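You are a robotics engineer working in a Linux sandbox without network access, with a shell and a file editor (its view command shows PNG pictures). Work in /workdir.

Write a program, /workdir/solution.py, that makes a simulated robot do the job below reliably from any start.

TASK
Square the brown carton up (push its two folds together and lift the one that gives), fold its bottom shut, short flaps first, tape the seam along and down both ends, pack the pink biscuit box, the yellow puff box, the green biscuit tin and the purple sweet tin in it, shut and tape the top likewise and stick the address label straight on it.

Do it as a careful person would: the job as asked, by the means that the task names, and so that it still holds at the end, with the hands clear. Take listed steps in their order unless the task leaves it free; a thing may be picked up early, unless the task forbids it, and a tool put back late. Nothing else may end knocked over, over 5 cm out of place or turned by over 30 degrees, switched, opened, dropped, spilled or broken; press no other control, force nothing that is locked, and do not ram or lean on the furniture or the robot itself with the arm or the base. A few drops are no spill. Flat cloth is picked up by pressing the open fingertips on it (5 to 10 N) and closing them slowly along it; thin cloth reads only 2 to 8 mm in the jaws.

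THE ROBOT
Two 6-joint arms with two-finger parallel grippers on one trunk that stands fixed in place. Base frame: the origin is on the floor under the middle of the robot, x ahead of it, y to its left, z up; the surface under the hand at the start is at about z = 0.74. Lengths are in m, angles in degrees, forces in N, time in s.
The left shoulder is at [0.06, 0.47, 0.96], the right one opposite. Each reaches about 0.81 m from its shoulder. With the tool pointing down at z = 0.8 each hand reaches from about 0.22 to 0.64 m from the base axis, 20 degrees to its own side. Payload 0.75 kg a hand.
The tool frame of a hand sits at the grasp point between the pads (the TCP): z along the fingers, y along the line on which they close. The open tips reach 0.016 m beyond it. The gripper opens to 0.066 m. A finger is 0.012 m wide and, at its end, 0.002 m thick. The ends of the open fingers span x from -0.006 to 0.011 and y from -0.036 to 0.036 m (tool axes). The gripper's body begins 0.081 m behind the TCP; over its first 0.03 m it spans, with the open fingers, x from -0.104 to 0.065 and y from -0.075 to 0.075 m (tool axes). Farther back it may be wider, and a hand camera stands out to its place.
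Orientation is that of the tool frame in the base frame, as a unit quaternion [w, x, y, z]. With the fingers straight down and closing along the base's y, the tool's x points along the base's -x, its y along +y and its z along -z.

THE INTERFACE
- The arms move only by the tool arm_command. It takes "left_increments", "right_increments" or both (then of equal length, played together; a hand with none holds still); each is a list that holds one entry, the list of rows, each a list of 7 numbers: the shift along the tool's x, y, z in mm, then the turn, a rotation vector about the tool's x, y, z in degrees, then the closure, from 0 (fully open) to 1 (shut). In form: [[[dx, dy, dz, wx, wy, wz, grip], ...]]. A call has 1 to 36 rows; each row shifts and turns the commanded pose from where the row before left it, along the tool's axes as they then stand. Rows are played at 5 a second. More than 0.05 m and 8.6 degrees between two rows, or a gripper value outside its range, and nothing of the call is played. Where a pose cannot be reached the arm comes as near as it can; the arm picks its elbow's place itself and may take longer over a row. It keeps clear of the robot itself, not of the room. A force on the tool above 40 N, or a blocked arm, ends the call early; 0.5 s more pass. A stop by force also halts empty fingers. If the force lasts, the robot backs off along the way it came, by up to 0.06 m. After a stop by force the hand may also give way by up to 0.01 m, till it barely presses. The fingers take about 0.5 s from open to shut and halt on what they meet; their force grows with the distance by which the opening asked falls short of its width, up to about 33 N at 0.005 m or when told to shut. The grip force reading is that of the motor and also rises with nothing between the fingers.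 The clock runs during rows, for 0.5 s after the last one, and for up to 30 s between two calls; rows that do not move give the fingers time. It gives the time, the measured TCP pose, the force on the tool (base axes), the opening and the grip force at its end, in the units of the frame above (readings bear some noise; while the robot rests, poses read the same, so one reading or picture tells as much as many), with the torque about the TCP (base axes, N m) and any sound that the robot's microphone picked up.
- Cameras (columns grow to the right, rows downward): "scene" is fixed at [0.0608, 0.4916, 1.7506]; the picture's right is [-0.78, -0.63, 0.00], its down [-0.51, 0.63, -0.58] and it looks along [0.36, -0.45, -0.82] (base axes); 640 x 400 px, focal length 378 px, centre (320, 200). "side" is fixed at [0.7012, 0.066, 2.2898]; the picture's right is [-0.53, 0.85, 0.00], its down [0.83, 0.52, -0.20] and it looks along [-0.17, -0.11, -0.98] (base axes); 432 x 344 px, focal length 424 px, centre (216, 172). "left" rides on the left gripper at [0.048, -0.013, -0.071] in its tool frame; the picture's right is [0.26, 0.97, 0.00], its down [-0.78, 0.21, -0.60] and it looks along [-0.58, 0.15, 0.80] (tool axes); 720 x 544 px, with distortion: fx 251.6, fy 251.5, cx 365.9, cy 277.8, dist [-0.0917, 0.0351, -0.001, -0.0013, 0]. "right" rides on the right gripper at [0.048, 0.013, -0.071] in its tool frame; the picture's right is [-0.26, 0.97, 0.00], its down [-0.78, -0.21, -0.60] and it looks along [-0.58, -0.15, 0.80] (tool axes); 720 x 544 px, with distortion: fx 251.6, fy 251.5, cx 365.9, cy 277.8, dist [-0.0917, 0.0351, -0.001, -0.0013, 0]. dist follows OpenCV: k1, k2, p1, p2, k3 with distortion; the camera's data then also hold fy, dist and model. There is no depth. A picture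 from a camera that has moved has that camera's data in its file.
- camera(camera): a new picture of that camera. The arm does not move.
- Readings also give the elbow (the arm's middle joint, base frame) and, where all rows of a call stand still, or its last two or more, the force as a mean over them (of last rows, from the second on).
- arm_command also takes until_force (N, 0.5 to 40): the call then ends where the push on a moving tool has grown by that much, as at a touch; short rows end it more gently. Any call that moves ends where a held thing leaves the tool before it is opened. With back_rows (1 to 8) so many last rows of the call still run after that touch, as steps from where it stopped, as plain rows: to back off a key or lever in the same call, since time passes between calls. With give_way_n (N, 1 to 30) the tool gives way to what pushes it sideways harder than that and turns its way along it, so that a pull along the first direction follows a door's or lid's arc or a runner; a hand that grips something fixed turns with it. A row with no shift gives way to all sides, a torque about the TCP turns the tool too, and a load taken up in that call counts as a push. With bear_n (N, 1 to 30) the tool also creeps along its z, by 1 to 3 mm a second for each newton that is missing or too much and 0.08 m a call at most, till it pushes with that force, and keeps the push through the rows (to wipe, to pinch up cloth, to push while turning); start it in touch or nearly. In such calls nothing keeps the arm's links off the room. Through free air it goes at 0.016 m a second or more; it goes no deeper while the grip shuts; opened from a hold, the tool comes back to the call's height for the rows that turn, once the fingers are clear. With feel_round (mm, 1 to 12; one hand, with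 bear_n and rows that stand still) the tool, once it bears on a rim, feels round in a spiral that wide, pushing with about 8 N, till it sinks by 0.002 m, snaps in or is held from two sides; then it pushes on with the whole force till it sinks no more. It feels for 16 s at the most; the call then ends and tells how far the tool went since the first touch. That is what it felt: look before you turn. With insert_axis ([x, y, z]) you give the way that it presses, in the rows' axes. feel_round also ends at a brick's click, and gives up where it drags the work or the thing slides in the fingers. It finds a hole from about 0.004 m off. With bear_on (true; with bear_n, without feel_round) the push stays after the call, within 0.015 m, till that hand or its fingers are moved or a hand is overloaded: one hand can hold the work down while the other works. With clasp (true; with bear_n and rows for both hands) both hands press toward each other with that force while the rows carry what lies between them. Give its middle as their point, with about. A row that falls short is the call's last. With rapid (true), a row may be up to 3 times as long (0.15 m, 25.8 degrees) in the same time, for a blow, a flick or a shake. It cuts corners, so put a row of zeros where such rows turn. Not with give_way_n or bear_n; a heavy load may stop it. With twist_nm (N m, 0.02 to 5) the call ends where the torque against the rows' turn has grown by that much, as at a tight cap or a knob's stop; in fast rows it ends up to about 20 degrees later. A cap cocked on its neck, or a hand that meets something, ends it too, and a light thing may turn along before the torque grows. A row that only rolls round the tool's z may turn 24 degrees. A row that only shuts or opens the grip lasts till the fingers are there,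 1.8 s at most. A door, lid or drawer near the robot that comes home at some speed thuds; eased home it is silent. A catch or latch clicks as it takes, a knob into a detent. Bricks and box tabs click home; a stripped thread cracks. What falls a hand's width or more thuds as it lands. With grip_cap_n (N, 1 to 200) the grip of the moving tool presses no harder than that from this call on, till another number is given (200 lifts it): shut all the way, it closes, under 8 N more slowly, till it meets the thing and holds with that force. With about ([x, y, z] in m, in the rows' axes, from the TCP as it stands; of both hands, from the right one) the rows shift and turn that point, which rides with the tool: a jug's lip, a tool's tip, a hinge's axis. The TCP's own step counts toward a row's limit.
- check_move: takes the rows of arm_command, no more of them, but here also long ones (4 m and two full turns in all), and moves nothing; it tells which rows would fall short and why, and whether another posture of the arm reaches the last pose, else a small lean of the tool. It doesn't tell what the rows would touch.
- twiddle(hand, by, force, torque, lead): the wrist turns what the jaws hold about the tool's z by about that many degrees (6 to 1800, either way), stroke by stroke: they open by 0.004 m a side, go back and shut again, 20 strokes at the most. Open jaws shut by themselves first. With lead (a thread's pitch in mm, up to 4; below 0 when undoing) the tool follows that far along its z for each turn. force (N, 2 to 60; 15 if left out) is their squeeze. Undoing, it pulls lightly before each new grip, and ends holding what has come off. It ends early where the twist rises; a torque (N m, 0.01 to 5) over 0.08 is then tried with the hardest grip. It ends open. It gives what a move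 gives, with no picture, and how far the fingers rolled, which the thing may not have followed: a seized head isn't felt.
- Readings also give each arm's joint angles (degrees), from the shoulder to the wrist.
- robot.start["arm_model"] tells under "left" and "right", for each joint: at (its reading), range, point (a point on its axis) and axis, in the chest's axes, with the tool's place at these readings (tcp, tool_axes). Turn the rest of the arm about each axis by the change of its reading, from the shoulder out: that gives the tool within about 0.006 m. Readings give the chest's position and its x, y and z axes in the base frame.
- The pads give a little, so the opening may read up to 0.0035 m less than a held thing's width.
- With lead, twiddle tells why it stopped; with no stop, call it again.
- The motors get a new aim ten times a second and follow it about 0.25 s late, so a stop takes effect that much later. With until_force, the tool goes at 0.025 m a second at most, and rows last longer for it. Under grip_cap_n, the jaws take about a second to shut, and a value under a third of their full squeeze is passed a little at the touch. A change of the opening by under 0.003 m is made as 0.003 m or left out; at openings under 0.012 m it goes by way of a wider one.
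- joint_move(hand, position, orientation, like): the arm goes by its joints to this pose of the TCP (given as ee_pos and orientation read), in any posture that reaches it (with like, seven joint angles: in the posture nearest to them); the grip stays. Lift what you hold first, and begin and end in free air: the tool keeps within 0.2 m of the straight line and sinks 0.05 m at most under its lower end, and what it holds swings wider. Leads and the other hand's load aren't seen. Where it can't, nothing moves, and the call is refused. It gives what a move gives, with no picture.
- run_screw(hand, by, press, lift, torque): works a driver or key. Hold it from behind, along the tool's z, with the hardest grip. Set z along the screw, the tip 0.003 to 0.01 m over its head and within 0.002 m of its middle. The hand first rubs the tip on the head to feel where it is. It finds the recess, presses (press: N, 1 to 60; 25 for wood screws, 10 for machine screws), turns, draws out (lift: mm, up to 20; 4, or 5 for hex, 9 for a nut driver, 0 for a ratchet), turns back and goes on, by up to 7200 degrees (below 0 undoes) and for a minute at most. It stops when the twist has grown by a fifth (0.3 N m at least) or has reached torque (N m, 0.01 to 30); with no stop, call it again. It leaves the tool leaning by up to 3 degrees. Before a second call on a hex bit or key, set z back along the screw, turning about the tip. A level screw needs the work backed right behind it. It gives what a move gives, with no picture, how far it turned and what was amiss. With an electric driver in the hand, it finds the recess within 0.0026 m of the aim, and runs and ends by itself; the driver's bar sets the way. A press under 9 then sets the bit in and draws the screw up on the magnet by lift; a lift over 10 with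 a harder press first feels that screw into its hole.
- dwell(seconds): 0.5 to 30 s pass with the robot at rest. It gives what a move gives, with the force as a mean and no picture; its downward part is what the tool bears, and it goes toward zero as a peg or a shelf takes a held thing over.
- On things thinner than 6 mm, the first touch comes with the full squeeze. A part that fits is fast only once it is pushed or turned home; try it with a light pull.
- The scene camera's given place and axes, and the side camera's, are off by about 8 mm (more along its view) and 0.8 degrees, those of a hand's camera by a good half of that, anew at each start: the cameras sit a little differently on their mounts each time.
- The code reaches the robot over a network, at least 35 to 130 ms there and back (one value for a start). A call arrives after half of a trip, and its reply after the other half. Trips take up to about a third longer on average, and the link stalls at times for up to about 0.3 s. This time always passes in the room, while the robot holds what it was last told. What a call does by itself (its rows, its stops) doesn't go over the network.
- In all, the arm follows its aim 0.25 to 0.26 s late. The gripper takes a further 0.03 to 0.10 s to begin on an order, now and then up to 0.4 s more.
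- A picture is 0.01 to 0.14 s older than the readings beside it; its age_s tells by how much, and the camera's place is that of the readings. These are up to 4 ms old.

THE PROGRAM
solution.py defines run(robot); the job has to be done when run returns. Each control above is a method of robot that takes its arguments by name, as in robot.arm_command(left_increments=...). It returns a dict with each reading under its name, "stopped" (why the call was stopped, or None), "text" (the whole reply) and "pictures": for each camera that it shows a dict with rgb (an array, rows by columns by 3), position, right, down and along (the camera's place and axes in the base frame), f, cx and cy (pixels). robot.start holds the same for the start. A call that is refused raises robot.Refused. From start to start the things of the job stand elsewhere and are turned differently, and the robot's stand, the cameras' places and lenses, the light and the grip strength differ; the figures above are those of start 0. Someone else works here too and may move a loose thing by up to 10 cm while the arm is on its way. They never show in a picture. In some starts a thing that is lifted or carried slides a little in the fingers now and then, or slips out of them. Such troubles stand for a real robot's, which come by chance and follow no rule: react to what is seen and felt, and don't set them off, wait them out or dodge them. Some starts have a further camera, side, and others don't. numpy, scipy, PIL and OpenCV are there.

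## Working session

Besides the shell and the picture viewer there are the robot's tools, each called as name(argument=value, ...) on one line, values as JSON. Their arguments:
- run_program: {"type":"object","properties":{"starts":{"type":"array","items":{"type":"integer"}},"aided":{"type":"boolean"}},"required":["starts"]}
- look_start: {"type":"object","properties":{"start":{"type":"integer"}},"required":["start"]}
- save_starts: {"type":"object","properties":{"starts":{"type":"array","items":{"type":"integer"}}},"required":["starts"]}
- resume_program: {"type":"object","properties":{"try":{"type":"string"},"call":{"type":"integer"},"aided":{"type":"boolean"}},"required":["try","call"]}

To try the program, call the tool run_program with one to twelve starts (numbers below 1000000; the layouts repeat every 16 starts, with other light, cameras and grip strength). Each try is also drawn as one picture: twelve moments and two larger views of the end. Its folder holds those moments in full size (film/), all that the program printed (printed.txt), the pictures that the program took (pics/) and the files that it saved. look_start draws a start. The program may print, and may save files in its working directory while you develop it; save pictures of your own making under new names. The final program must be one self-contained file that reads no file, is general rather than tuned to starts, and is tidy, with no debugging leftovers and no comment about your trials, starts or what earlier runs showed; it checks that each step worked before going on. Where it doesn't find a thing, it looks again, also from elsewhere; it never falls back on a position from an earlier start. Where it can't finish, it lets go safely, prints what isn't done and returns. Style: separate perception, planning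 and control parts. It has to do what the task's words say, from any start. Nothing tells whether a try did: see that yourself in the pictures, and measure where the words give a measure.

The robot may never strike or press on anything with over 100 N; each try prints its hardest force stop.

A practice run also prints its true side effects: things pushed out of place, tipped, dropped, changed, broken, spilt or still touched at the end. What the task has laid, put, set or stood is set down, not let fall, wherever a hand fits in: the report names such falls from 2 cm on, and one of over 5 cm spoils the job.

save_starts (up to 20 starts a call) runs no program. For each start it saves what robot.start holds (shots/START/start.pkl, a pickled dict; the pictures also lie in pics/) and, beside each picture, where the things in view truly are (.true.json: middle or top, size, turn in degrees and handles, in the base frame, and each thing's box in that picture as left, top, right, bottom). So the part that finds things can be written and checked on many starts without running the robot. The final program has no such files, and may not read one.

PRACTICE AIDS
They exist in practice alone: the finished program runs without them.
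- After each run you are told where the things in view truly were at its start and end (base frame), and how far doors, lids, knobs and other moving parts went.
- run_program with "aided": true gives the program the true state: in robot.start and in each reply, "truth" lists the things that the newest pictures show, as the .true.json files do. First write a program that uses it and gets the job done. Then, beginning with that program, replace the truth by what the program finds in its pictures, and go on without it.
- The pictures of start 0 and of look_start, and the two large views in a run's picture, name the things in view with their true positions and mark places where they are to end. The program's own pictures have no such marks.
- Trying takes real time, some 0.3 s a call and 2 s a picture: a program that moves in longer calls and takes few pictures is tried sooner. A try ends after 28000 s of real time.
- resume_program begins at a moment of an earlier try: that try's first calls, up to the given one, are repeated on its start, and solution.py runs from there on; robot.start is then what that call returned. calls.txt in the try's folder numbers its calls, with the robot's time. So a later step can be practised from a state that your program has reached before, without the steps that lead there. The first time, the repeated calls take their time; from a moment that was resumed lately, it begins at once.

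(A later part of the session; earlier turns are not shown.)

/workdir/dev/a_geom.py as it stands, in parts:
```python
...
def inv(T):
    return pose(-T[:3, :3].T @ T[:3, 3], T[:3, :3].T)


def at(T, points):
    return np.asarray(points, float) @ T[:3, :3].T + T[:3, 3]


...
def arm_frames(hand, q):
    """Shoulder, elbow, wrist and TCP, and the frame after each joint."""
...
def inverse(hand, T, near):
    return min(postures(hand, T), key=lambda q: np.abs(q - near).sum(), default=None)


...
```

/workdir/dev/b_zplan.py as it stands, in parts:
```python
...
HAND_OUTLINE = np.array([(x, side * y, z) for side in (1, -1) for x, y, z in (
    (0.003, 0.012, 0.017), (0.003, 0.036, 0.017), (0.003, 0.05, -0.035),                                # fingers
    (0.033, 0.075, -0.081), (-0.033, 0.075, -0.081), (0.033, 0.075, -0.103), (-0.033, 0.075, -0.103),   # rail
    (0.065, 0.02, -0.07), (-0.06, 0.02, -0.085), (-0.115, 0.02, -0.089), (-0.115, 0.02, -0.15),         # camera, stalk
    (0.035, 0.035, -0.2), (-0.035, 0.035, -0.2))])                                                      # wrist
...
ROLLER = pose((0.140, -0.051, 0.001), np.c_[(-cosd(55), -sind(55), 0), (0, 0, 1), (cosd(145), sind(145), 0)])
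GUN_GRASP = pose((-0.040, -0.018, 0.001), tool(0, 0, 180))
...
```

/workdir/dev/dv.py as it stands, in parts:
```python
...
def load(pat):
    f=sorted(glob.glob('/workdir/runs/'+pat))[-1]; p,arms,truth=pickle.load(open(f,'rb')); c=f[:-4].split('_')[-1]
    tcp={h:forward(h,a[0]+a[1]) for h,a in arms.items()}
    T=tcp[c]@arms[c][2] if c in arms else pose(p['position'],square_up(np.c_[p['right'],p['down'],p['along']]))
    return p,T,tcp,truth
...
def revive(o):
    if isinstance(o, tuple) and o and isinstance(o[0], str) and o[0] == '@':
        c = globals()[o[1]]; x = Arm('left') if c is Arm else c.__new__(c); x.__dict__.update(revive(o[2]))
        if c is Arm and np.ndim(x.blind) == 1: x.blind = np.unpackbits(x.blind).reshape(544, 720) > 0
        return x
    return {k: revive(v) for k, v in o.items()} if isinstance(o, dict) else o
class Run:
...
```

```bash
cd /workdir/dev; ./sm 105; ./rl 105
```

```text
105_start12/ == 18 take the hands away | end 580 894.9  pops 1 drags 1 raises 1 snaps 2
105_start13/ == 18 take the hands away | end 575 912.9  pops 1 drags 1 raises 1 snaps 4
105_start14/ == 18 take the hands away | end 585 896.8  pops 1 drags 1 raises 1 snaps 2
 ! 144 203.6 stopped in row 4 (left hand): the force on the tool passed its limit at 40 N (the readings are from after the stop)
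 TROUBLE 144 stopped in row 4 (left hand): the force on the tool passed its limit at 40 N (the readings are from after the stop)
 ! 149 209.8 heard: thud
 roller 13,-149,54 p-45 w21.6 x-0 thud
105_start15/ == 16 tape the top | end 546 793.9  pops 1 drags 1 raises 1 snaps 2
 ! 528 769.1 heard: rip | stopped in row 4 (right hand): the arm was blocked
 TROUBLE 529 stopped in row 4 (right hand): the arm was blocked
 ! 535 776.1 stopped in row 3 (right hand): the arm was blocked (hand on the robot's body)
 ! 536 777.8 stopped in row 5 (right hand): the arm was blocked (hand on the robot's body)
 TROUBLE 537 the right hand finds no free way [('put_gun_back', 1543), ('approach', 1183), ('travel', 1174), ('find_route', 715)]
 TROUBLE 537 the right hand finds no free way [('tape_seam', 1500), ('see_carton', 1320), ('travel', 1174), ('find_route', 715)]
 ! 543 789.2 stopped in row 3 (right hand): the arm was blocked (hand on the robot's body)
 ! 544 791.0 stopped in row 5 (right hand): the arm was blocked (hand on the robot's body)
 ! 546 793.9 stopped in row 6 (right hand): the arm was blocked
 TROUBLE 546 stopped in row 6 (right hand): the arm was blocked
105_start24/ == 18 take the hands away | end 590 934.9  pops 1 drags 1 raises 1 snaps 3
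105_start25/ == 18 take the hands away | end 576 876.7  pops 1 drags 1 raises 1 snaps 2
105_start12/

call 248 t=368|6,-144,54 p-46 w21.7 x-0 |6,-144,-34 p-75 w21.7 x-2 |7,-134,-33 p-76 w21.7 x-0 |9,-125,-36 p-73 w21.8 x2 R|8,-126,-36 p-72 w22.9 x2 |4,-127,-28 p-76 w23.8 x-3 R|8,-89,39 p-57 w21.7 x2 |8,-103,16 p-39 w21.7 x1 |10,-104,15 p-36 w21.7 x5 R|3,-84,15 p-31 w21.7 x1 R|2,-40,15 p-26 w21.7 x-1 R|1,16,14 p-25 w21.7 x-0 R|2,65,15 p-22 w21.7 x-1 RR|0,92,15 p-9 w21.7 x-3 R|4,129,8 p29 w21.7 x2 |3,131,-8 p34 w21.7 x-1 |2,130,-5 p34 w21.7 x0 |2,127,-31 p24 w23.8 x2 R|1,128,-32 p22 w24.3 x3 |4,127,-35 p21 w24.4 x5 |2,129,-45 p16 w24.7 x4 R|6,132,-40 p-7 w25.2 x2 S|4,159,38 p-11 w24.8 x-2 |5,17,79 p-27 w23.0 x-1 | tape 310 #########################################################################################################| tape 310 #######| tape 313 ..##################################################################.....................................| tape 313 #######|
call 480 t=743|1,-144,57 p-45 w21.7 x-4 |1,-139,-30 p-76 w21.7 x-3 |5,-134,-30 p-76 w21.7 x0 |5,-127,-37 p-72 w21.8 x1 R|2,-126,-40 p-72 w23.0 x-2 R|5,-127,-27 p-75 w24.1 x-2 R|10,-89,41 p-57 w22.0 x2 |8,-104,19 p-38 w21.8 x2 |10,-95,15 p-37 w21.8 x6 R|6,-84,15 p-31 w21.8 x3 R|1,-36,15 p-26 w21.8 x-3 R|2,20,15 p-25 w21.8 x-2 RR|4,68,15 p-22 w21.8 x-1 RR|3,97,15 p-10 w21.8 x0 R|3,128,10 p28 w21.7 x0 R|2,132,-6 p34 w21.7 x-0 |0,128,-11 p34 w21.7 x-2 |7,129,-27 p24 w23.5 x7 R|5,130,-31 p21 w24.4 x3 |3,128,-32 p21 w24.6 x2 |5,129,-41 p17 w24.7 x4 R|7,137,-40 p-8 w25.4 x2 S|5,157,42 p-11 w24.8 x-0 |5,21,81 p-27 w23.0 x-1 | tape 542 #########################################################################################################| tape 542 #######| tape 545 ..#################################################################################......................|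 tape 545 #######|
105_start13/

call 244 t=368|6,-144,56 p-45 w21.7 x-1 |4,-141,-32 p-75 w21.7 x-3 |4,-132,-34 p-76 w21.7 x-2 |9,-126,-44 p-70 w22.6 x2 R|8,-127,-42 p-70 w24.1 x-0 |5,-127,-25 p-75 w25.0 x0 R|7,-77,43 p-60 w21.7 x1 |7,-102,15 p-38 w21.7 x1 |8,-96,16 p-37 w21.8 x4 R|4,-83,15 p-31 w21.7 x1 R|2,-38,15 p-26 w21.7 x-1 R|-1,22,15 p-26 w21.7 x-3 R|1,68,15 p-22 w21.7 x-1 RR|2,99,14 p-10 w21.7 x1 R|3,127,9 p28 w21.7 x1 R|11,129,-9 p33 w21.7 x-0 |12,129,-11 p33 w21.7 x-1 |14,128,-41 p20 w24.4 x4 R|13,128,-39 p20 w25.5 x3 R|14,128,-40 p19 w25.7 x4 |15,129,-51 p15 w26.3 x6 |16,134,-44 p-7 w26.5 x3 S|18,151,36 p-9 w24.8 x1 |18,10,74 p-24 w22.1 x0 | tape 306 #########################################################################################################| tape 306 #######| tape 309 .########################################################################################????????????????| tape 309 #######|
call 475 t=760|2,-146,57 p-45 w21.7 x-1 |3,-141,-33 p-75 w21.7 x-2 |2,-132,-33 p-75 w21.7 x-1 |6,-126,-44 p-69 w22.6 x1 R|5,-124,-38 p-71 w24.1 x-2 SRSR|4,-125,-26 p-75 w25.1 x-1 R|9,-74,47 p-61 w21.8 x3 |7,-103,16 p-38 w21.7 x2 |10,-96,15 p-37 w21.7 x6 R|7,-83,16 p-31 w21.7 x5 R|-0,-40,15 p-25 w21.7 x-4 R|5,23,15 p-25 w21.7 x1 RR|2,71,15 p-22 w21.7 x-3 RR|3,98,15 p-10 w21.7 x-1 RR|5,126,12 p28 w21.7 x2 |5,129,-3 p34 w21.7 x1 |1,129,-12 p34 w21.7 x-1 |4,130,-39 p20 w24.7 x6 R|-0,130,-39 p19 w26.1 x4 |0,129,-39 p19 w26.4 x4 |3,128,-45 p16 w26.4 x6 |4,137,-44 p-8 w26.5 x2 S|6,150,38 p-9 w24.8 x-2 |8,20,77 p-26 w22.7 x1 | tape 537 #########################################################################################################| tape 537 #######| tape 540 #########################################################################################################|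 tape 540 #######|
105_start14/
 TROUBLE 144 stopped in row 4 (left hand): the force on the tool passed its limit at 40 N (the readings are from after the stop); the commanded pose is now the measured o|
call 248 t=360|13,-149,54 p-45 w21.6 x-0 thud|11,-143,-33 p-76 w21.6 x-1 |10,-134,-33 p-76 w21.6 x-1 |14,-126,-37 p-73 w21.8 x1 R|12,-128,-34 p-73 w22.4 x1 R|12,-127,-18 p-77 w22.6 x-0 |14,-98,34 p-54 w21.6 x2 |13,-103,18 p-39 w21.6 x0 |11,-106,15 p-35 w21.6 x3 R|12,-85,16 p-31 w21.6 x3 R|7,-39,16 p-25 w21.6 x-1 R|2,19,15 p-25 w21.6 x-3 R|4,68,15 p-22 w21.6 x0 RR|5,97,15 p-10 w21.6 x0 R|-1,129,9 p28 w21.6 x-2 R|0,131,-7 p34 w21.6 x-1 |2,129,-6 p35 w21.6 x-1 |2,129,-19 p29 w22.2 x1 R|-0,128,-22 p26 w22.4 x1 R|-1,129,-32 p22 w22.6 x1 |0,128,-41 p18 w22.6 x2 R|2,134,-37 p-6 w22.8 x1 S|1,167,39 p-13 w22.8 x-1 |-1,22,79 p-27 w22.8 x-0 | tape 310 #########################################################################################################| tape 310 #######| tape 313 .################################################################################????????????????????????| tape 313 #######|
call 485 t=745|5,-147,56 p-45 w21.8 x-2 |6,-141,-34 p-75 w21.8 x-3 |10,-134,-33 p-76 w21.8 x-0 |8,-127,-40 p-72 w21.8 x0 R|9,-126,-37 p-72 w22.4 x-1 |9,-126,-23 p-76 w22.8 x-0 R|10,-101,33 p-53 w21.8 x2 |10,-105,17 p-38 w21.8 x-0 |11,-99,16 p-36 w21.6 x4 R|10,-86,16 p-30 w21.6 x2 R|4,-43,15 p-25 w21.6 x-3 R|10,17,15 p-25 w21.6 x0 RR|8,67,15 p-21 w21.6 x-2 RR|7,98,15 p-10 w21.6 x-2 R|12,127,11 p28 w21.6 x1 |9,128,-6 p34 w21.6 x0 |8,128,-8 p34 w21.6 x-1 |9,129,-18 p29 w22.0 x1 R|8,129,-28 p24 w22.4 x1 R|9,128,-36 p20 w22.8 x2 |10,129,-46 p16 w23.2 x2 R|12,138,-45 p-8 w23.4 x1 S|13,164,38 p-13 w23.6 x1 |10,21,79 p-27 w23.2 x-1 | tape 547 #########################################################################################################|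 tape 547 #######| tape 550 ..#######################################################################################################| tape 550 #######|
105_start15/

call 246 t=350|10,-147,53 p-45 w21.8 x-2 |7,-142,-35 p-76 w21.8 x-3 |9,-135,-36 p-76 w21.8 x-2 |12,-127,-40 p-72 w22.0 x2 R|10,-128,-38 p-72 w22.6 x0 |9,-126,-21 p-77 w22.8 x-1 R|13,-99,32 p-53 w21.8 x3 R|11,-107,15 p-38 w21.8 x2 |13,-104,16 p-36 w21.8 x6 |7,-86,15 p-31 w21.8 x4 R|3,-39,15 p-26 w21.8 x-2 R|1,20,14 p-25 w21.8 x-2 RR|1,66,15 p-22 w21.8 x-1 RR|0,96,15 p-10 w21.8 x-1 R|-0,127,10 p29 w21.8 x-0 |2,132,-7 p34 w21.8 x0 |2,130,-5 p34 w21.8 x1 |2,128,-15 p30 w22.2 x1 R|1,128,-19 p26 w22.4 x1 R|3,128,-32 p21 w22.6 x1 |3,128,-40 p18 w22.8 x2 R|5,133,-38 p-6 w23.2 x1 S|6,165,39 p-13 w23.2 x-1 |1,16,78 p-25 w22.4 x1 | tape 308 #########################################################################################################| tape 308 #######| tape 311 #######################################################################################.....?????????????| tape 311 #######|
call 481 t=718|-0,-145,56 p-46 w21.8 x-0 |-0,-142,-33 p-76 w21.8 x-2 |2,-132,-32 p-76 w21.8 x-0 |4,-126,-38 p-72 w21.8 x2 R|1,-126,-37 p-73 w22.4 x-1 |4,-127,-25 p-76 w22.8 x-1 R|6,-99,33 p-53 w21.8 x2 |7,-104,18 p-38 w21.8 x2 |7,-96,15 p-37 w21.8 x4 R|3,-84,15 p-31 w21.8 x2 R|-4,-38,15 p-26 w21.8 x-4 R|0,17,15 p-25 w21.8 x-0 R|2,67,15 p-21 w21.8 x-1 RR|1,100,14 p-11 w21.8 x-1 R|4,130,9 p28 w21.8 x2 |6,132,-5 p34 w21.8 x2 |0,129,-13 p34 w21.8 x-2 |-2,129,-31 p29 w22.4 x-1 R|-6,129,-47 p26 w23.0 x-0 R|-7,129,-64 p22 w23.4 x-1 SR|-8,130,-77 p18 w23.8 x1 |-14,130,-83 p20 w23.4 x-3 R| TROUBLE 529 stopped in row 4 (right hand): the arm was blocked; the commanded pose is now the measured one [('run_tape', 1594), ('roll', 1561), ('move',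 1158), ('play', | TROUBLE 537 the right hand finds no free way [('put_gun_back', 1543), ('approach', 1183), ('travel', 1174), ('find_route', 715)]| TROUBLE 537 the right hand finds no free way [('tape_seam', 1500), ('see_carton', 1320), ('travel', 1174), ('find_route', 715)]| TROUBLE 546 stopped in row 6 (right hand): the arm was blocked; the commanded pose is now the measured one [('put_gun_back', 1543), ('approach', 1183), ('travel', 1179),|
105_start24/

call 250 t=383|10,-146,53 p-45 w21.7 x-2 |9,-139,-31 p-76 w21.7 x-3 |12,-131,-32 p-76 w21.7 x-0 |12,-126,-36 p-73 w21.7 x-0 R|13,-127,-37 p-72 w22.6 x1 R|12,-127,-23 p-76 w23.2 x0 |14,-92,35 p-55 w21.7 x3 |14,-102,16 p-38 w21.7 x2 |15,-94,16 p-38 w21.7 x6 |13,-82,15 p-31 w21.7 x4 R|6,-38,15 p-26 w21.7 x-2 R|6,20,16 p-26 w21.7 x0 R|4,68,15 p-22 w21.7 x-2 RR|4,97,14 p-10 w21.7 x-2 RR|6,129,9 p28 w21.7 x-0 |4,129,-5 p34 w21.7 x-1 |5,128,-4 p34 w21.7 x1 |5,128,-22 p29 w22.0 x1 R|7,128,-28 p25 w22.3 x1 |7,128,-36 p21 w22.6 x2 |8,128,-46 p17 w22.9 x1 R|10,133,-44 p-6 w23.2 x1 S|9,170,35 p-13 w23.2 x-2 |6,16,78 p-25 w22.3 x2 | tape 312 #########################################################################################################| tape 312 #######| tape 315 ######################################################################################...................| tape 315 #######|
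call 483 t=770|11,-142,58 p-46 w21.7 x-2 |12,-138,-29 p-76 w21.7 x-1 |11,-132,-31 p-76 w21.7 x-1 |15,-125,-36 p-73 w21.7 x2 |13,-125,-37 p-72 w22.6 x-0 |14,-125,-23 p-76 w23.2 x-1 |15,-90,36 p-55 w21.7 x2 |16,-100,17 p-39 w21.7 x1 |17,-95,16 p-36 w21.7 x5 |14,-81,15 p-31 w21.7 x3 |7,-32,15 p-27 w21.7 x-4 R|12,23,16 p-25 w21.7 x1 R|7,73,15 p-23 w21.7 x-2 R|8,100,14 p-11 w21.7 x-1 RR|9,129,8 p27 w21.7 x1 |7,130,-4 p34 w21.7 x0 |8,130,-7 p34 w21.7 x0 |7,128,-23 p28 w22.3 x1 R|7,129,-30 p24 w22.6 x1 |9,128,-37 p21 w22.9 x2 |9,129,-48 p16 w23.2 x2 R|11,133,-43 p-7 w23.6 x1 SRS|12,167,38 p-13 w23.6 x0 |15,18,79 p-25 w22.3 x2 | tape 545 ..............###########################################################################################| tape 545 #######| tape 548 ..??????..?......########################################################################################| tape 548 .......| tape 551 ??????????????????????????????????????###################################################################| tape 551 .......| tape 554 .............?????????????????????..........#################################????????????????????????????| tape 554 #######|
105_start25/

call 245 t=362|6,-147,54 p-46 w21.8 x-2 |5,-140,-35 p-76 w21.8 x-3 |5,-134,-36 p-76 w21.8 x-1 |8,-125,-39 p-73 w22.0 x2 R|7,-126,-39 p-72 w23.1 x1 |4,-127,-25 p-76 w23.8 x-1 R|8,-90,36 p-57 w22.0 x3 |8,-102,16 p-39 w21.8 x1 |7,-104,16 p-37 w21.8 x5 R|4,-84,15 p-32 w21.8 x4 R|-2,-40,15 p-26 w21.8 x-1 R|-3,19,15 p-26 w21.8 x-2 R|-4,67,15 p-23 w21.8 x-1 RR|-6,97,14 p-11 w21.8 x-2 R|-6,127,10 p28 w21.8 x0 |-6,130,-3 p34 w21.8 x-0 |-5,129,-4 p34 w21.8 x0 |-1,128,-23 p26 w22.9 x3 R|-2,127,-22 p25 w23.1 x2 |-4,129,-33 p20 w23.3 x1 |-2,127,-41 p17 w23.5 x1 R|1,133,-40 p-7 w23.8 x1 S|5,158,38 p-11 w23.1 x-2 |6,8,79 p-24 w22.0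 x1 | tape 307 #########################################################################################################| tape 307 #######| tape 310 .#############################################################################???????????????????????????| tape 310 #######|
call 476 t=729|1,-149,56 p-45 w21.8 x-3 |3,-138,-29 p-76 w21.8 x-1 |3,-134,-32 p-76 w21.8 x-1 |6,-127,-38 p-72 w21.8 x1 R|4,-125,-39 p-71 w22.9 x-2 |7,-126,-25 p-76 w23.3 x-1 R|9,-95,38 p-55 w21.8 x3 R|9,-104,18 p-39 w21.8 x3 |12,-97,16 p-37 w21.8 x5 |9,-85,15 p-32 w21.8 x3 R|-1,-38,15 p-26 w21.8 x-4 R|5,21,15 p-26 w21.8 x-1 RR|5,68,15 p-22 w21.8 x-0 RR|3,100,14 p-12 w21.8 x-1 RR|6,126,10 p27 w21.8 x2 |6,128,-4 p33 w21.8 x3 |4,128,-8 p33 w21.8 x-1 |4,128,-26 p25 w23.1 x3 R|3,129,-26 p23 w23.3 x1 |2,129,-36 p19 w23.8 x3 |3,129,-43 p16 w24.0 x3 R|6,136,-41 p-8 w24.4 x1 S|8,152,44 p-10 w23.1 x-1 |10,5,81 p-23 w21.8 x2 | tape 538 #########################################################################################################| tape 538 #######| tape 541 .######################################################################################################??| tape 541 #######|
```

View /workdir/runs/105_start15/film.png

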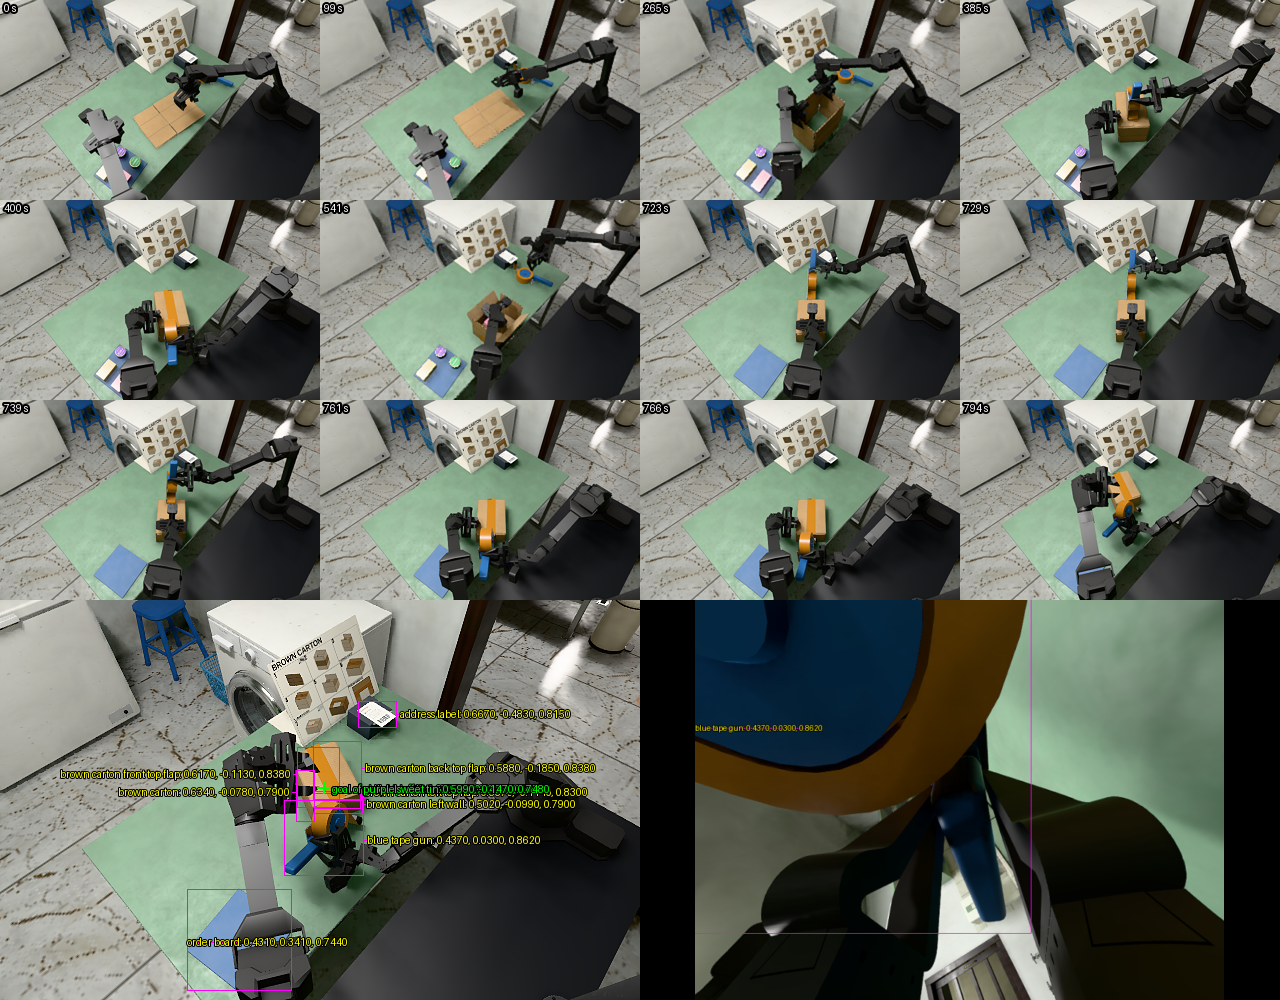

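```bash
cd /workdir/dev; python3 - <<'E'
exec(open('dv.py').read())
R=Run('105_start15')
c=revive(pickle.load(open(R.d+'state_481.pkl','rb'))[2]).carton; print(c.numbers)
for n,t,w,r,H in R.rec:
    if 505<=n<=546:
        for h,x in H.items():
            P,G=(inv(c.rim)@x[k]@inv(GUN_GRASP)@ROLLER for k in ('pose','goal'))
            wr=arm_frames(h,x['q'])[0]
            print(n,f'{t:.0f}',w,(r[0] or '')[:50],h[0],(P[:3,3]*1000).round(),(G[:3,3]*1000).round(),'wrist',wr[2],'gw',at(x['goal'],(0,0,-0.2)),'q',x['q'].round(),x['F'])
R=Run('105_start12')
c=revive(pickle.load(open(R.d+'state_480.pkl','rb'))[2]).carton; print(c.numbers)
for n,t,w,r,H in R.rec:
    if 517<=n<=530:
        for h,x in H.items():
            P,G=(inv(c.rim)@x[k]@inv(GUN_GRASP)@ROLLER for k in ('pose','goal'))
            wr=arm_frames(h,x['q'])[0]
            print(n,f'{t:.0f}',w,(r[0] or '')[:50],h[0],(P[:3,3]*1000).round(),(G[:3,3]*1000).round(),'wrist',wr[2],'gw',at(x['goal'],(0,0,-0.2)),'q',x['q'].round(),x['F'])
E
grep -A12 '> pop_open\|> raise_walls' ../runs/105_start14/log.txt | cut -c1-200 | head -50
```

```text
[ 0.423 -0.025 40.353 -3.013 90.    90.    95.    95.   ]
505 742 ('run_tape', 1587)  l [ 32. 186. -80.] [ 33. 184. -77.] wrist [0.303 0.114 1.028] gw [0.304 0.115 1.03 ] q [ 56.  26.  99. -17.  14.  21.] [-0.2, -0.7, -3.0]
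506 747 ('run_tape', 1588)  l [-83. 132.  98.] [-83. 132.  97.] wrist [0.473 0.189 1.012] gw [0.473 0.189 1.011] q [34. 39. 79. 47. 58. 42.] [1.1, -1.3, 1.7]
507 748 ('run_tape', 1590)  l [-83. 133.  91.] [-83. 132.  89.] wrist [0.473 0.19  1.004] gw [0.473 0.189 1.003] q [34. 40. 80. 48. 58. 41.] [-3.1, 5.1, 17.8]
508 750 ('run_tape', 1591)  r [-0. 19. 16.] [ 2. 10. 17.] wrist [ 0.261 -0.143  1.039] gw [ 0.266 -0.147  1.038] q [ 58.  18. 111.  26. -41. -30.] [-1.7, -3.9, 6.4]
510 752 ('run_tape', 1591)  r [-1. 69. 16.] [ 2. 60. 16.] wrist [ 0.221 -0.098  1.038] gw [ 0.228 -0.101  1.038] q [ 67.  21. 105.  38. -43. -43.] [-0.8, -4.4, 6.3]
512 754 ('run_tape', 1591)  r [ -1. 101.  15.] [ 3. 94. 16.] wrist [ 0.178 -0.048  1.032] gw [ 0.186 -0.051  1.033] q [ 74.  27.  97.  49. -46. -63.] [-1.1, -5.5, 6.1]
514 761 ('run_tape', 1592)  r [  2. 133.  10.] [  3. 130.  18.] wrist [0.105 0.072 0.987] gw [0.104 0.071 0.99 ] q [  85.   50.   63.   78.  -46. -129.] [0.7, -8.1, -2.7]
516 763 ('run_tape', 1593)  r [  2. 135.  -5.] [  3. 135.   3.] wrist [0.098 0.084 0.961] gw [0.097 0.083 0.965] q [  86.   55.   58.   81.  -46. -137.] [0.0, -8.2, -2.3]
518 764 ('run_tape', 1593)  r [ -2. 131. -12.] [  2. 131.   5.] wrist [0.097 0.081 0.954] gw [0.098 0.079 0.967] q [  86.   55.   60.   81.  -46. -136.] [0.3, 13.7, -9.6]
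520 764 ('run_tape', 1593)  r [ -1. 123. -22.] [  3. 125.  10.] wrist [0.107 0.078 0.95 ] gw [0.103 0.076 0.971] q [  85.   55.   61.   80.  -46. -134.] [-3.3, 22.0, -12.4]
522 766 ('run_tape', 1593)  r [ -0. 118. -33.] [  4. 121.   5.] wrist [0.114 0.074 0.944] gw [0.109 0.072 0.972] q [  84.   55.   62.   79.  -45. -130.] [-3.1, 25.4, -14.3]
524 767 ('run_tape', 1593)  r [ -1. 113. -46.] [  6. 117.   0.] wrist [0.121 0.07  0.939] gw [0.116 0.068 0.973] q [  84.   55.   64.   79.  -45. -127.] [-3.0, 26.3, -16.3]
526 768 ('run_tape', 1593)  r [  1. 108. -57.] [  9. 114.  -7.] wrist [0.13  0.066 0.934] gw [0.124 0.065 0.972] q [  83.   55.   65.   77.  -44. -124.] [-1.6, 26.2, -18.7]
528 769 ('run_tape', 1594) stopped in row 4 (right hand): the arm was blocked r [ -3. 107. -68.] [ -3. 107. -68.] wrist [0.128 0.059 0.923] gw [0.128 0.059 0.923] q [  83.   55.   68.   74.  -44. -120.] [-0.5, -4.9, -1.7]
530 770 ('let_go', 1768)  l [-83. 127.  96.] [-83. 132.  89.] wrist [0.474 0.19  1.006] gw [0.473 0.189 1.003] q [34. 40. 80. 49. 57. 41.] [1.6, -1.7, -2.9]
531 771 ('let_go', 1771)  l [-83. 128. 138.] [-83. 132. 119.] wrist [0.473 0.191 1.049] gw [0.473 0.189 1.033] q [34. 36. 78. 47. 60. 45.] [-0.2, -0.2, -3.6]
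532 772 ('let_go', 1771)  l [-83. 130. 188.] [-83. 132. 169.] wrist [0.472 0.192 1.099] gw [0.473 0.189 1.083] q [34. 32. 74. 45. 65. 51.] [0.7, 0.9, -3.1]
533 774 ('let_go', 1771)  l [-83. 132. 248.] [-83. 132. 229.] wrist [0.471 0.194 1.159] gw [0.473 0.189 1.143] q [34. 29. 68. 42. 72. 57.] [0.4, 0.6, -2.9]
534 775 ('let_go', 1771)  r [ -7. 105. -69.] [ -3. 107. -38.] wrist [0.127 0.06  0.925] gw [0.128 0.059 0.953] q [  83.   55.   67.   77.  -43. -122.] [3.3, 23.9, -17.6]
535 776 ('let_go', 1771) stopped in row 3 (right hand): the arm was blocked r [-11. 101. -71.] [-11. 101. -71.] wrist [0.13  0.06  0.926] gw [0.13  0.06  0.926] q [  82.   55.   67.   79.  -43. -125.] [0.6, -0.3, -1.9]
536 778 ('let_go', 1771) stopped in row 5 (right hand): the arm was blocked r [-22.  93. -73.] [-22.  93. -73.] wrist [0.133 0.061 0.93 ] gw [0.133 0.061 0.93 ] q [  82.   54.   67.   85.  -43. -130.] [-0.3, 0.6, -2.1]
538 784 ('let_go', 1768)  l [-82. 133. 249.] [-83. 132. 229.] wrist [0.47  0.195 1.16 ] gw [0.473 0.189 1.143] q [34. 29. 68. 42. 72. 57.] [1.9, 0.1, 0.1]
539 785 ('let_go', 1771)  l [-82. 132. 270.] [-83. 132. 259.] wrist [0.472 0.194 1.18 ] gw [0.473 0.189 1.173] q [34. 29. 64. 41. 76. 61.] [-1.4, 1.0, -3.2]
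540 786 ('let_go', 1771)  l [-82. 133. 319.] [-83. 132. 309.] wrist [0.472 0.194 1.229] gw [0.473 0.189 1.223] q [34. 29. 54. 40. 83. 67.] [-7.0, 4.6, -1.8]
541 787 ('let_go', 1771)  l [-83. 132. 375.] [-86. 132. 365.] wrist [0.461 0.207 1.28 ] gw [0.46  0.201 1.276] q [33. 27. 47. 41. 86. 73.] [0.9, -0.3, -2.0]
542 788 ('let_go', 1771)  r [-30.  92. -74.] [-22.  93. -43.] wrist [0.132 0.061 0.934] gw [0.133 0.061 0.96 ] q [  82.   54.   67.   89.  -43. -133.] [2.0, 15.5, -12.0]
543 789 ('let_go', 1771) stopped in row 3 (right hand): the arm was blocked r [-38.  87. -75.] [-38.  87. -75.] wrist [0.135 0.062 0.938] gw [0.135 0.062 0.938] q [  82.   54.   66.   94.  -42. -137.] [-0.1, 2.4, -2.3]
544 791 ('let_go', 1771) stopped in row 5 (right hand): the arm was blocked r [-48.  84. -77.] [-48.  84. -77.] wrist [0.137 0.063 0.941] gw [0.137 0.063 0.941] q [  82.   54.   66.   98.  -43. -141.] [-0.1, 2.3, -1.5]
546 794 ('put_gun_back', 1543) stopped in row 6 (right hand): the arm was blocked r [-25. -72. -51.] [-25. -72. -51.] wrist [0.246 0.018 0.923] gw [0.246 0.018 0.923] q [  69.   53.   72.   86.  -49. -137.] [-2.8, -5.1, -2.8]
[ 0.418 -0.029 41.24  -2.05  90.    90.    95.    95.   ]
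517 790 ('run_tape', 1593)  r [ -2. 131. -10.] [  4. 131.   6.] wrist [0.091 0.07  0.957] gw [0.094 0.072 0.968] q [  87.   52.   65.   78.  -46. -132.] [-0.1, 12.2, -10.2]
519 792 ('run_tape', 1593)  r [  7. 115.  -4.] [  6. 124.   9.] wrist [0.11  0.066 0.966] gw [0.099 0.068 0.971] q [  85.   51.   66.   77.  -46. -130.] [-1.6, 12.7, -7.0]
521 793 ('run_tape', 1593)  r [  3. 109.   2.] [  4. 115.  16.] wrist [0.11  0.059 0.969] gw [0.101 0.061 0.972] q [  85.   49.   69.   76.  -45. -130.] [-3.3, 13.8, -6.8]
523 794 ('run_tape', 1593)  r [  2. 107.   1.] [  4. 109.  14.] wrist [0.111 0.056 0.969] gw [0.107 0.057 0.973] q [  84.   49.   70.   75.  -45. -128.] [-2.7, 14.4, -7.3]
525 795 ('run_tape', 1593)  r [  4. 104.  -9.] [  6. 106.   4.] wrist [0.12  0.052 0.969] gw [0.114 0.052 0.972] q [  83.   48.   71.   74.  -45. -124.] [-3.4, 11.6, -6.6]
527 800 ('run_tape', 1594)  r [  2.  96. -18.] [ 3. 97. -4.] wrist [ 0.154 -0.001  0.995] gw [0.148 0.    1.002] q [ 79.  37.  87.  60. -46. -88.] [-2.2, 10.5, -8.2]
529 804 ('run_tape', 1595)  r [ -0. 122.  59.] [  1. 118.  66.] wrist [ 0.134 -0.008  1.063] gw [ 0.136 -0.01   1.068] q [ 81.  29.  87.  63. -46. -90.] [0.5, 8.0, -6.4]
  > pop_open  call 128 t=184
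      ! 144 203.6 stopped in row 4 (left hand): the force on the tool passed its limit at 40 N (the readings are from after the stop); the commanded pose is now the measured one
  TROUBLE 144 stopped in row 4 (left hand): the force on the tool passed its limit at 40 N (the readings are from after the stop); the commanded pose is now the measured one [('pop_open', 1404), ('ben
    144  l p [0.428 0.143 0.756] err [0. 0. 0.] F [1.1, 0.4, 1.8] w 0.0036
    144  r p [ 0.435 -0.22   0.859] err [0. 0. 0.] F [-4.6, -3.0, 0.3] w 0.02
  > let_go  call 144 t=204
      ! 149 209.8 heard: thud
  > park  call 152 t=214
== 2 square the carton up
  > square_up  call 155 t=217
    carton [158, 159] ('lying', [0.452, -0.029], [2, 74, 0, 0, 0, 0]) (213, 0, 100) 0.6s | mid [ 0.452 -0.027  0.763] yaw 2.0 tilt 0 bbf=-1 btf=-0 bw=165 fbf=0 ftf=1 lbf=0 ltf=0 lw=15 rbf=1 rw=15 
  > raise_walls  call 159 t=220
    carton [182, 183] ('lying', [0.454, -0.06], [1, 14, 0, 0, 0, 0]) (232, 9, 100) 0.6s | mid [ 0.452 -0.056  0.816] yaw 1.0 tilt 0 bbf=-1 btf=-0 bw=104 fbf~1 ftf~1 lbf=0 ltf=0 lw=76 rbf=1 rtf=1 rw=76
== 3 stand it bottom up
  > stand_up  call 183 t=258
    carton [193, 194] ('bottom up', [0.375, -0.018], [0, 2, 0, 0, 0, 2]) (220, 17, 100) 0.2s | mid [ 0.37  -0.015  0.864] yaw 1.0 tilt 90 bbf=-1 btf~-0 bw=92 fbf=1 ftf~1 lbf=1 ltf=0 lw=88 rbf=-0 rtf=1
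== 4 fold the short flaps of the bottom
  > fold_short_flaps  call 194 t=279
    carton [197, 198] ('bottom up', [0.375, -0.018], [0, 1, 0, 0, 1, 2]) (242, 11, 100) 0.1s | mid [ 0.37  -0.015  0.864] yaw 1.0 tilt 90 bbf=-1 btf~-0 bw=92 fbf=1 ftf~1 lbf=1 ltf=0 lw=88 rbf=-0 rtf=1
      ! 204 292.3 stopped in row 6 (left hand): the held thing left the tool; the commanded pose is now the measured one
      ! 205 293.8 stopped in row 1 (left hand): the held thing left the tool; the commanded pose is now the measured one
    carton [214, 215] ('bottom up', [0.423, -0.025], [41, 3, -2, -1, 95, 96]) (268, 6, 100) 0.5s | mid [ 0.418 -0.023  0.864] yaw 41.0 tilt 90 bbf=-1 btf~1 bw=91 fbf=-1 ftf=-0 lbf=96 ltf=0 lw=89 rbf=9
== 5 fold the long flaps of the bottom
  > fold_long_flaps  call 215 t=309
```

```bash
cd /workdir/dev; python3 - <<'E'
exec(open('dv.py').read())
for pat,ns in (('105_start15',(512,514,516,518,520,522,524,526,528,534,535,536,544)),('105_start12',(515,517,519,521,523,525,527)),('105_start14',(520,522,524,526,528,530,532))):
  R=Run(pat)
  for n,t,w,r,H in R.rec:
    if n in ns and 'right' in H:
        x=H['right']; P=at(x['pose'],HAND_OUTLINE); k=np.argsort(P[:,2])[:3]
        print(pat[-2:],n,*[f'{HAND_OUTLINE[i]}->{P[i]}' for i in k],x['F'])
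E
python3 - <<'E'
import cv2,glob
f=sorted(glob.glob('/workdir/runs/105_start15/pics/*scene.png'),key=lambda f:int(f.split('/')[-1].split('_')[0]))
import numpy as np
ims=[cv2.imread(x) for x in f[-8:]]
ims=[cv2.resize(i[170:400,220:520],None,fx=1.4,fy=1.4) for i in ims]
W=np.vstack([np.hstack(ims[:4]),np.hstack(ims[4:])]); cv2.imwrite('/workdir/v/a.png',(255*(W/255.)**0.6).astype(np.uint8))
E
```

```text
15 512 [ 0.065  0.02  -0.07 ]->[0.281 0.032 0.964] [ 0.033  0.075 -0.081]->[0.231 0.072 0.971] [ 0.033  0.075 -0.103]->[0.214 0.057 0.971] [-1.1, -5.5, 6.1]
15 514 [ 0.033  0.075 -0.081]->[0.183 0.143 0.888] [ 0.033  0.075 -0.103]->[0.167 0.129 0.891] [ 0.003  0.05  -0.035]->[0.212 0.188 0.917] [0.7, -8.1, -2.7]
15 516 [ 0.033  0.075 -0.081]->[0.18  0.146 0.859] [ 0.033  0.075 -0.103]->[0.163 0.132 0.863] [-0.033  0.075 -0.081]->[0.143 0.196 0.882] [0.0, -8.2, -2.3]
15 518 [ 0.033  0.075 -0.081]->[0.179 0.141 0.851] [ 0.033  0.075 -0.103]->[0.162 0.127 0.855] [-0.033  0.075 -0.081]->[0.142 0.192 0.873] [0.3, 13.7, -9.6]
15 520 [ 0.033  0.075 -0.081]->[0.188 0.138 0.847] [ 0.033  0.075 -0.103]->[0.171 0.125 0.851] [-0.033  0.075 -0.081]->[0.152 0.189 0.87 ] [-3.3, 22.0, -12.4]
15 522 [ 0.033  0.075 -0.081]->[0.192 0.135 0.839] [ 0.033  0.075 -0.103]->[0.175 0.122 0.844] [ 0.003  0.05  -0.035]->[0.222 0.182 0.864] [-3.1, 25.4, -14.3]
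15 524 [ 0.033  0.075 -0.081]->[0.197 0.132 0.833] [ 0.033  0.075 -0.103]->[0.18  0.118 0.837] [ 0.003  0.05  -0.035]->[0.227 0.178 0.857] [-3.0, 26.3, -16.3]
15 526 [ 0.033  0.075 -0.081]->[0.203 0.13  0.828] [ 0.033  0.075 -0.103]->[0.187 0.117 0.833] [ 0.003  0.05  -0.035]->[0.235 0.175 0.852] [-1.6, 26.2, -18.7]
15 528 [ 0.033  0.075 -0.081]->[0.2   0.124 0.817] [ 0.033  0.075 -0.103]->[0.184 0.11  0.821] [ 0.003  0.05  -0.035]->[0.231 0.17  0.841] [-0.5, -4.9, -1.7]
15 534 [ 0.033  0.075 -0.081]->[0.199 0.122 0.816] [ 0.033  0.075 -0.103]->[0.182 0.108 0.821] [0.003 0.036 0.017]->[0.276 0.197 0.838] [3.3, 23.9, -17.6]
15 535 [ 0.033  0.075 -0.081]->[0.2   0.119 0.814] [ 0.033  0.075 -0.103]->[0.184 0.106 0.82 ] [0.003 0.036 0.017]->[0.278 0.194 0.834] [0.6, -0.3, -1.9]
15 536 [ 0.033  0.075 -0.081]->[0.2   0.112 0.813] [ 0.033  0.075 -0.103]->[0.184 0.099 0.821] [0.003 0.036 0.017]->[0.281 0.185 0.826] [-0.3, 0.6, -2.1]
15 544 [0.003 0.036 0.017]->[0.28  0.17  0.813] [ 0.033  0.075 -0.081]->[0.196 0.1   0.815] [ 0.033  0.075 -0.103]->[0.179 0.089 0.825] [-0.1, 2.3, -1.5]
12 515 [ 0.033  0.075 -0.081]->[0.171 0.136 0.859] [ 0.033  0.075 -0.103]->[0.154 0.122 0.863] [-0.033  0.075 -0.081]->[0.133 0.186 0.882] [-0.6, -8.6, -2.4]
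12 517 [ 0.033  0.075 -0.081]->[0.172 0.132 0.854] [ 0.033  0.075 -0.103]->[0.155 0.118 0.858] [-0.033  0.075 -0.081]->[0.134 0.182 0.876] [-0.1, 12.2, -10.2]
12 519 [ 0.033  0.075 -0.081]->[0.191 0.13  0.865] [ 0.033  0.075 -0.103]->[0.175 0.116 0.869] [-0.033  0.075 -0.081]->[0.156 0.18  0.889] [-1.6, 12.7, -7.0]
12 521 [ 0.033  0.075 -0.081]->[0.192 0.122 0.867] [ 0.033  0.075 -0.103]->[0.175 0.108 0.871] [-0.033  0.075 -0.081]->[0.155 0.172 0.89 ] [-3.3, 13.8, -6.8]
12 523 [ 0.033  0.075 -0.081]->[0.192 0.12  0.867] [ 0.033  0.075 -0.103]->[0.175 0.106 0.871] [-0.033  0.075 -0.081]->[0.156 0.169 0.891] [-2.7, 14.4, -7.3]
12 525 [ 0.033  0.075 -0.081]->[0.197 0.119 0.867] [ 0.033  0.075 -0.103]->[0.181 0.105 0.871] [ 0.003  0.05  -0.035]->[0.226 0.165 0.894] [-3.4, 11.6, -6.6]
12 527 [ 0.033  0.075 -0.081]->[0.217 0.096 0.909] [ 0.033  0.075 -0.103]->[0.201 0.082 0.911] [ 0.065  0.02  -0.07 ]->[0.267 0.056 0.921] [-2.2, 10.5, -8.2]
14 520 [ 0.033  0.075 -0.081]->[0.176 0.137 0.863] [ 0.033  0.075 -0.103]->[0.16  0.123 0.867] [-0.033  0.075 -0.081]->[0.139 0.186 0.885] [-0.3, -7.8, -2.7]
14 522 [ 0.033  0.075 -0.081]->[0.175 0.135 0.86 ] [ 0.033  0.075 -0.103]->[0.159 0.121 0.864] [-0.033  0.075 -0.081]->[0.137 0.184 0.883] [0.1, 7.6, -7.7]
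14 524 [ 0.033  0.075 -0.081]->[0.182 0.134 0.863] [ 0.033  0.075 -0.103]->[0.166 0.119 0.867] [-0.033  0.075 -0.081]->[0.146 0.183 0.888] [-3.8, 13.3, -7.1]
14 526 [ 0.033  0.075 -0.081]->[0.187 0.132 0.866] [ 0.033  0.075 -0.103]->[0.171 0.118 0.87 ] [ 0.003  0.05  -0.035]->[0.216 0.178 0.893] [-4.9, 13.3, -6.3]
14 528 [ 0.033  0.075 -0.081]->[0.192 0.13  0.868] [ 0.033  0.075 -0.103]->[0.175 0.116 0.872] [ 0.003  0.05  -0.035]->[0.222 0.174 0.895] [-4.2, 12.6, -5.6]
14 530 [ 0.033  0.075 -0.081]->[0.197 0.128 0.867] [ 0.033  0.075 -0.103]->[0.18  0.114 0.871] [ 0.065  0.02  -0.07 ]->[0.245 0.095 0.895] [-3.3, 11.1, -7.3]
14 532 [ 0.033  0.075 -0.081]->[0.217 0.104 0.911] [ 0.033  0.075 -0.103]->[0.2   0.09  0.913] [ 0.065  0.02  -0.07 ]->[0.266 0.063 0.917] [-1.5, 10.2, -7.6]
```

View /workdir/v/a.png

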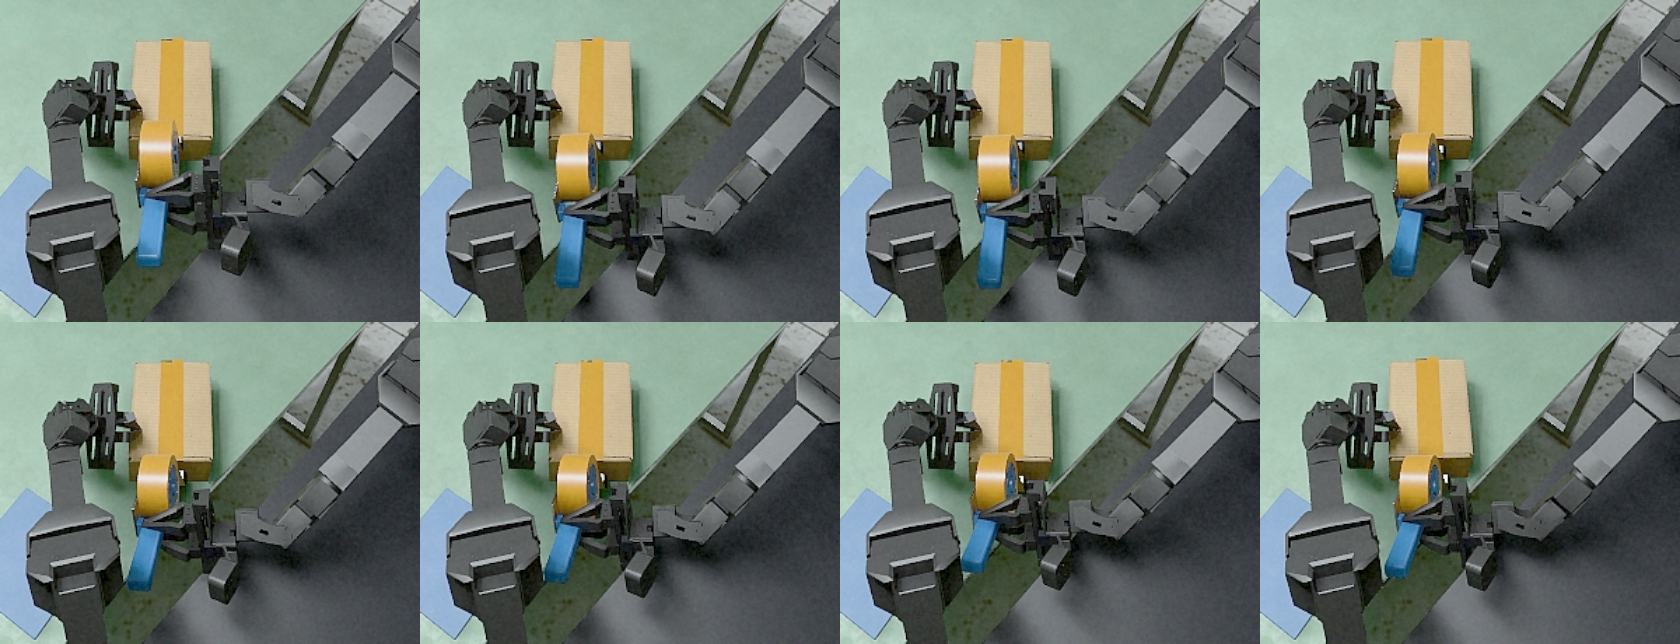

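```bash
cd /workdir/dev; python3 - <<'E'
exec(open('dv.py').read())
R=Run('105_start15')
P={n:H['right'] for n,t,w,r,H in R.rec if 'right' in H}
pts=np.array([(0.033,0.075,-0.081),(-0.033,0.075,-0.103),(0.065,0,-0.07),(-0.115,0.0,-0.089),(-0.115,0,-0.15),(0,0,-0.2),(0,0,0)])
for n in (516,518,520,522,524,526,528,534,535,536,542,543,544):
    x=P[n]; fr=arm_frames('right',x['q'])[0]
    print(n,*(at(x['pose'],pts)*1000).round().astype(int),'elbow',fr[1],(x['q']-inverse('right',x['goal'],x['q'])).round(1))
E
grep -n -i 'body' ../runs/105_start15/log.txt | head; sed -n 520,530p ../runs/105_start15/calls.txt | cut -c1-200
```

```text
516 [180 146 859] [127 182 886] [232 117 916] [118 242 980] [ 72 203 991] [ 98  84 961] [249 210 925] elbow [ 0.079 -0.19   1.082] [-0.1  0.6 -0.5  0.5 -0.2  1. ]
518 [179 141 851] [126 178 877] [231 113 908] [117 239 971] [ 71 200 982] [ 97  81 954] [248 207 916] elbow [ 0.079 -0.19   1.082] [ 0.1  1.7 -0.7  0.8 -0.3  0.9]
520 [188 138 847] [136 176 874] [241 108 902] [131 235 969] [ 84 197 981] [107  78 950] [260 201 911] elbow [ 0.084 -0.191  1.082] [-0.4  2.7 -1.2  0.9 -0.5  2.8]
522 [192 135 839] [141 172 869] [246 104 893] [139 231 964] [ 92 193 977] [114  74 944] [266 197 903] elbow [ 0.088 -0.191  1.082] [-0.4  3.5 -1.   0.7 -0.6  3. ]
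524 [197 132 833] [147 169 864] [252  99 884] [148 226 961] [102 189 974] [121  70 939] [273 192 895] elbow [ 0.091 -0.192  1.083] [-0.5  4.  -0.9  1.2 -0.5  3.1]
526 [203 130 828] [155 167 862] [260  95 877] [160 221 960] [113 184 974] [130  66 934] [282 187 889] elbow [ 0.096 -0.192  1.083] [-0.5  4.5 -1.   1.1 -0.5  3. ]
528 [200 124 817] [151 160 850] [257  91 865] [154 214 948] [109 177 962] [128  59 923] [278 183 878] elbow [ 0.095 -0.192  1.084] [0. 0. 0. 0. 0. 0.]
534 [199 122 816] [151 159 849] [256  89 865] [155 215 945] [110 178 961] [127  60 925] [278 181 875] elbow [ 0.095 -0.193  1.084] [ 0.   3.4 -0.7 -0.5 -0.4  1.6]
535 [200 119 814] [153 157 848] [258  87 863] [160 216 943] [114 179 960] [130  60 926] [281 179 871] elbow [ 0.097 -0.193  1.084] [ 0.  0. -0.  0.  0. -0.]
536 [200 112 813] [155 153 846] [259  81 862] [167 216 938] [121 182 958] [133  61 930] [284 173 864] elbow [ 0.098 -0.194  1.086] [ 0.  0. -0.  0.  0.  0.]
542 [197 109 814] [154 151 848] [257  78 862] [169 216 937] [123 183 960] [132  61 934] [283 170 861] elbow [ 0.097 -0.195  1.088] [ 0.1  3.  -0.3  0.3 -0.2  1.7]
543 [198 104 814] [155 149 847] [258  74 861] [174 217 934] [128 185 959] [135  62 938] [286 166 856] elbow [ 0.099 -0.195  1.088] [ 0.  0. -0.  0.  0. -0.]
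544 [196 100 815] [156 146 848] [257  70 860] [179 216 932] [134 187 959] [137  63 941] [287 160 852] elbow [ 0.1   -0.196  1.089] [ 0.  0.  0.  0. -0. -0.]
165:      ! 535 776.1 stopped in row 3 (right hand): the arm was blocked (hand on the robot's body); the commanded pose is now the measured one
166:      ! 536 777.8 stopped in row 5 (right hand): the arm was blocked (hand on the robot's body); the commanded pose is now the measured one
177:      ! 543 789.2 stopped in row 3 (right hand): the arm was blocked (hand on the robot's body); the commanded pose is now the measured one
178:      ! 544 791.0 stopped in row 5 (right hand): the arm was blocked (hand on the robot's body); the commanded pose is now the measured one
520 764.5 s arm_command
521 764.6 s camera
522 765.6 s arm_command
523 765.6 s camera
524 766.6 s arm_command
525 766.7 s camera
526 767.7 s arm_command
527 767.7 s camera
528 769.1 s arm_command
529 769.1 s camera
530 770.3 s arm_command
```

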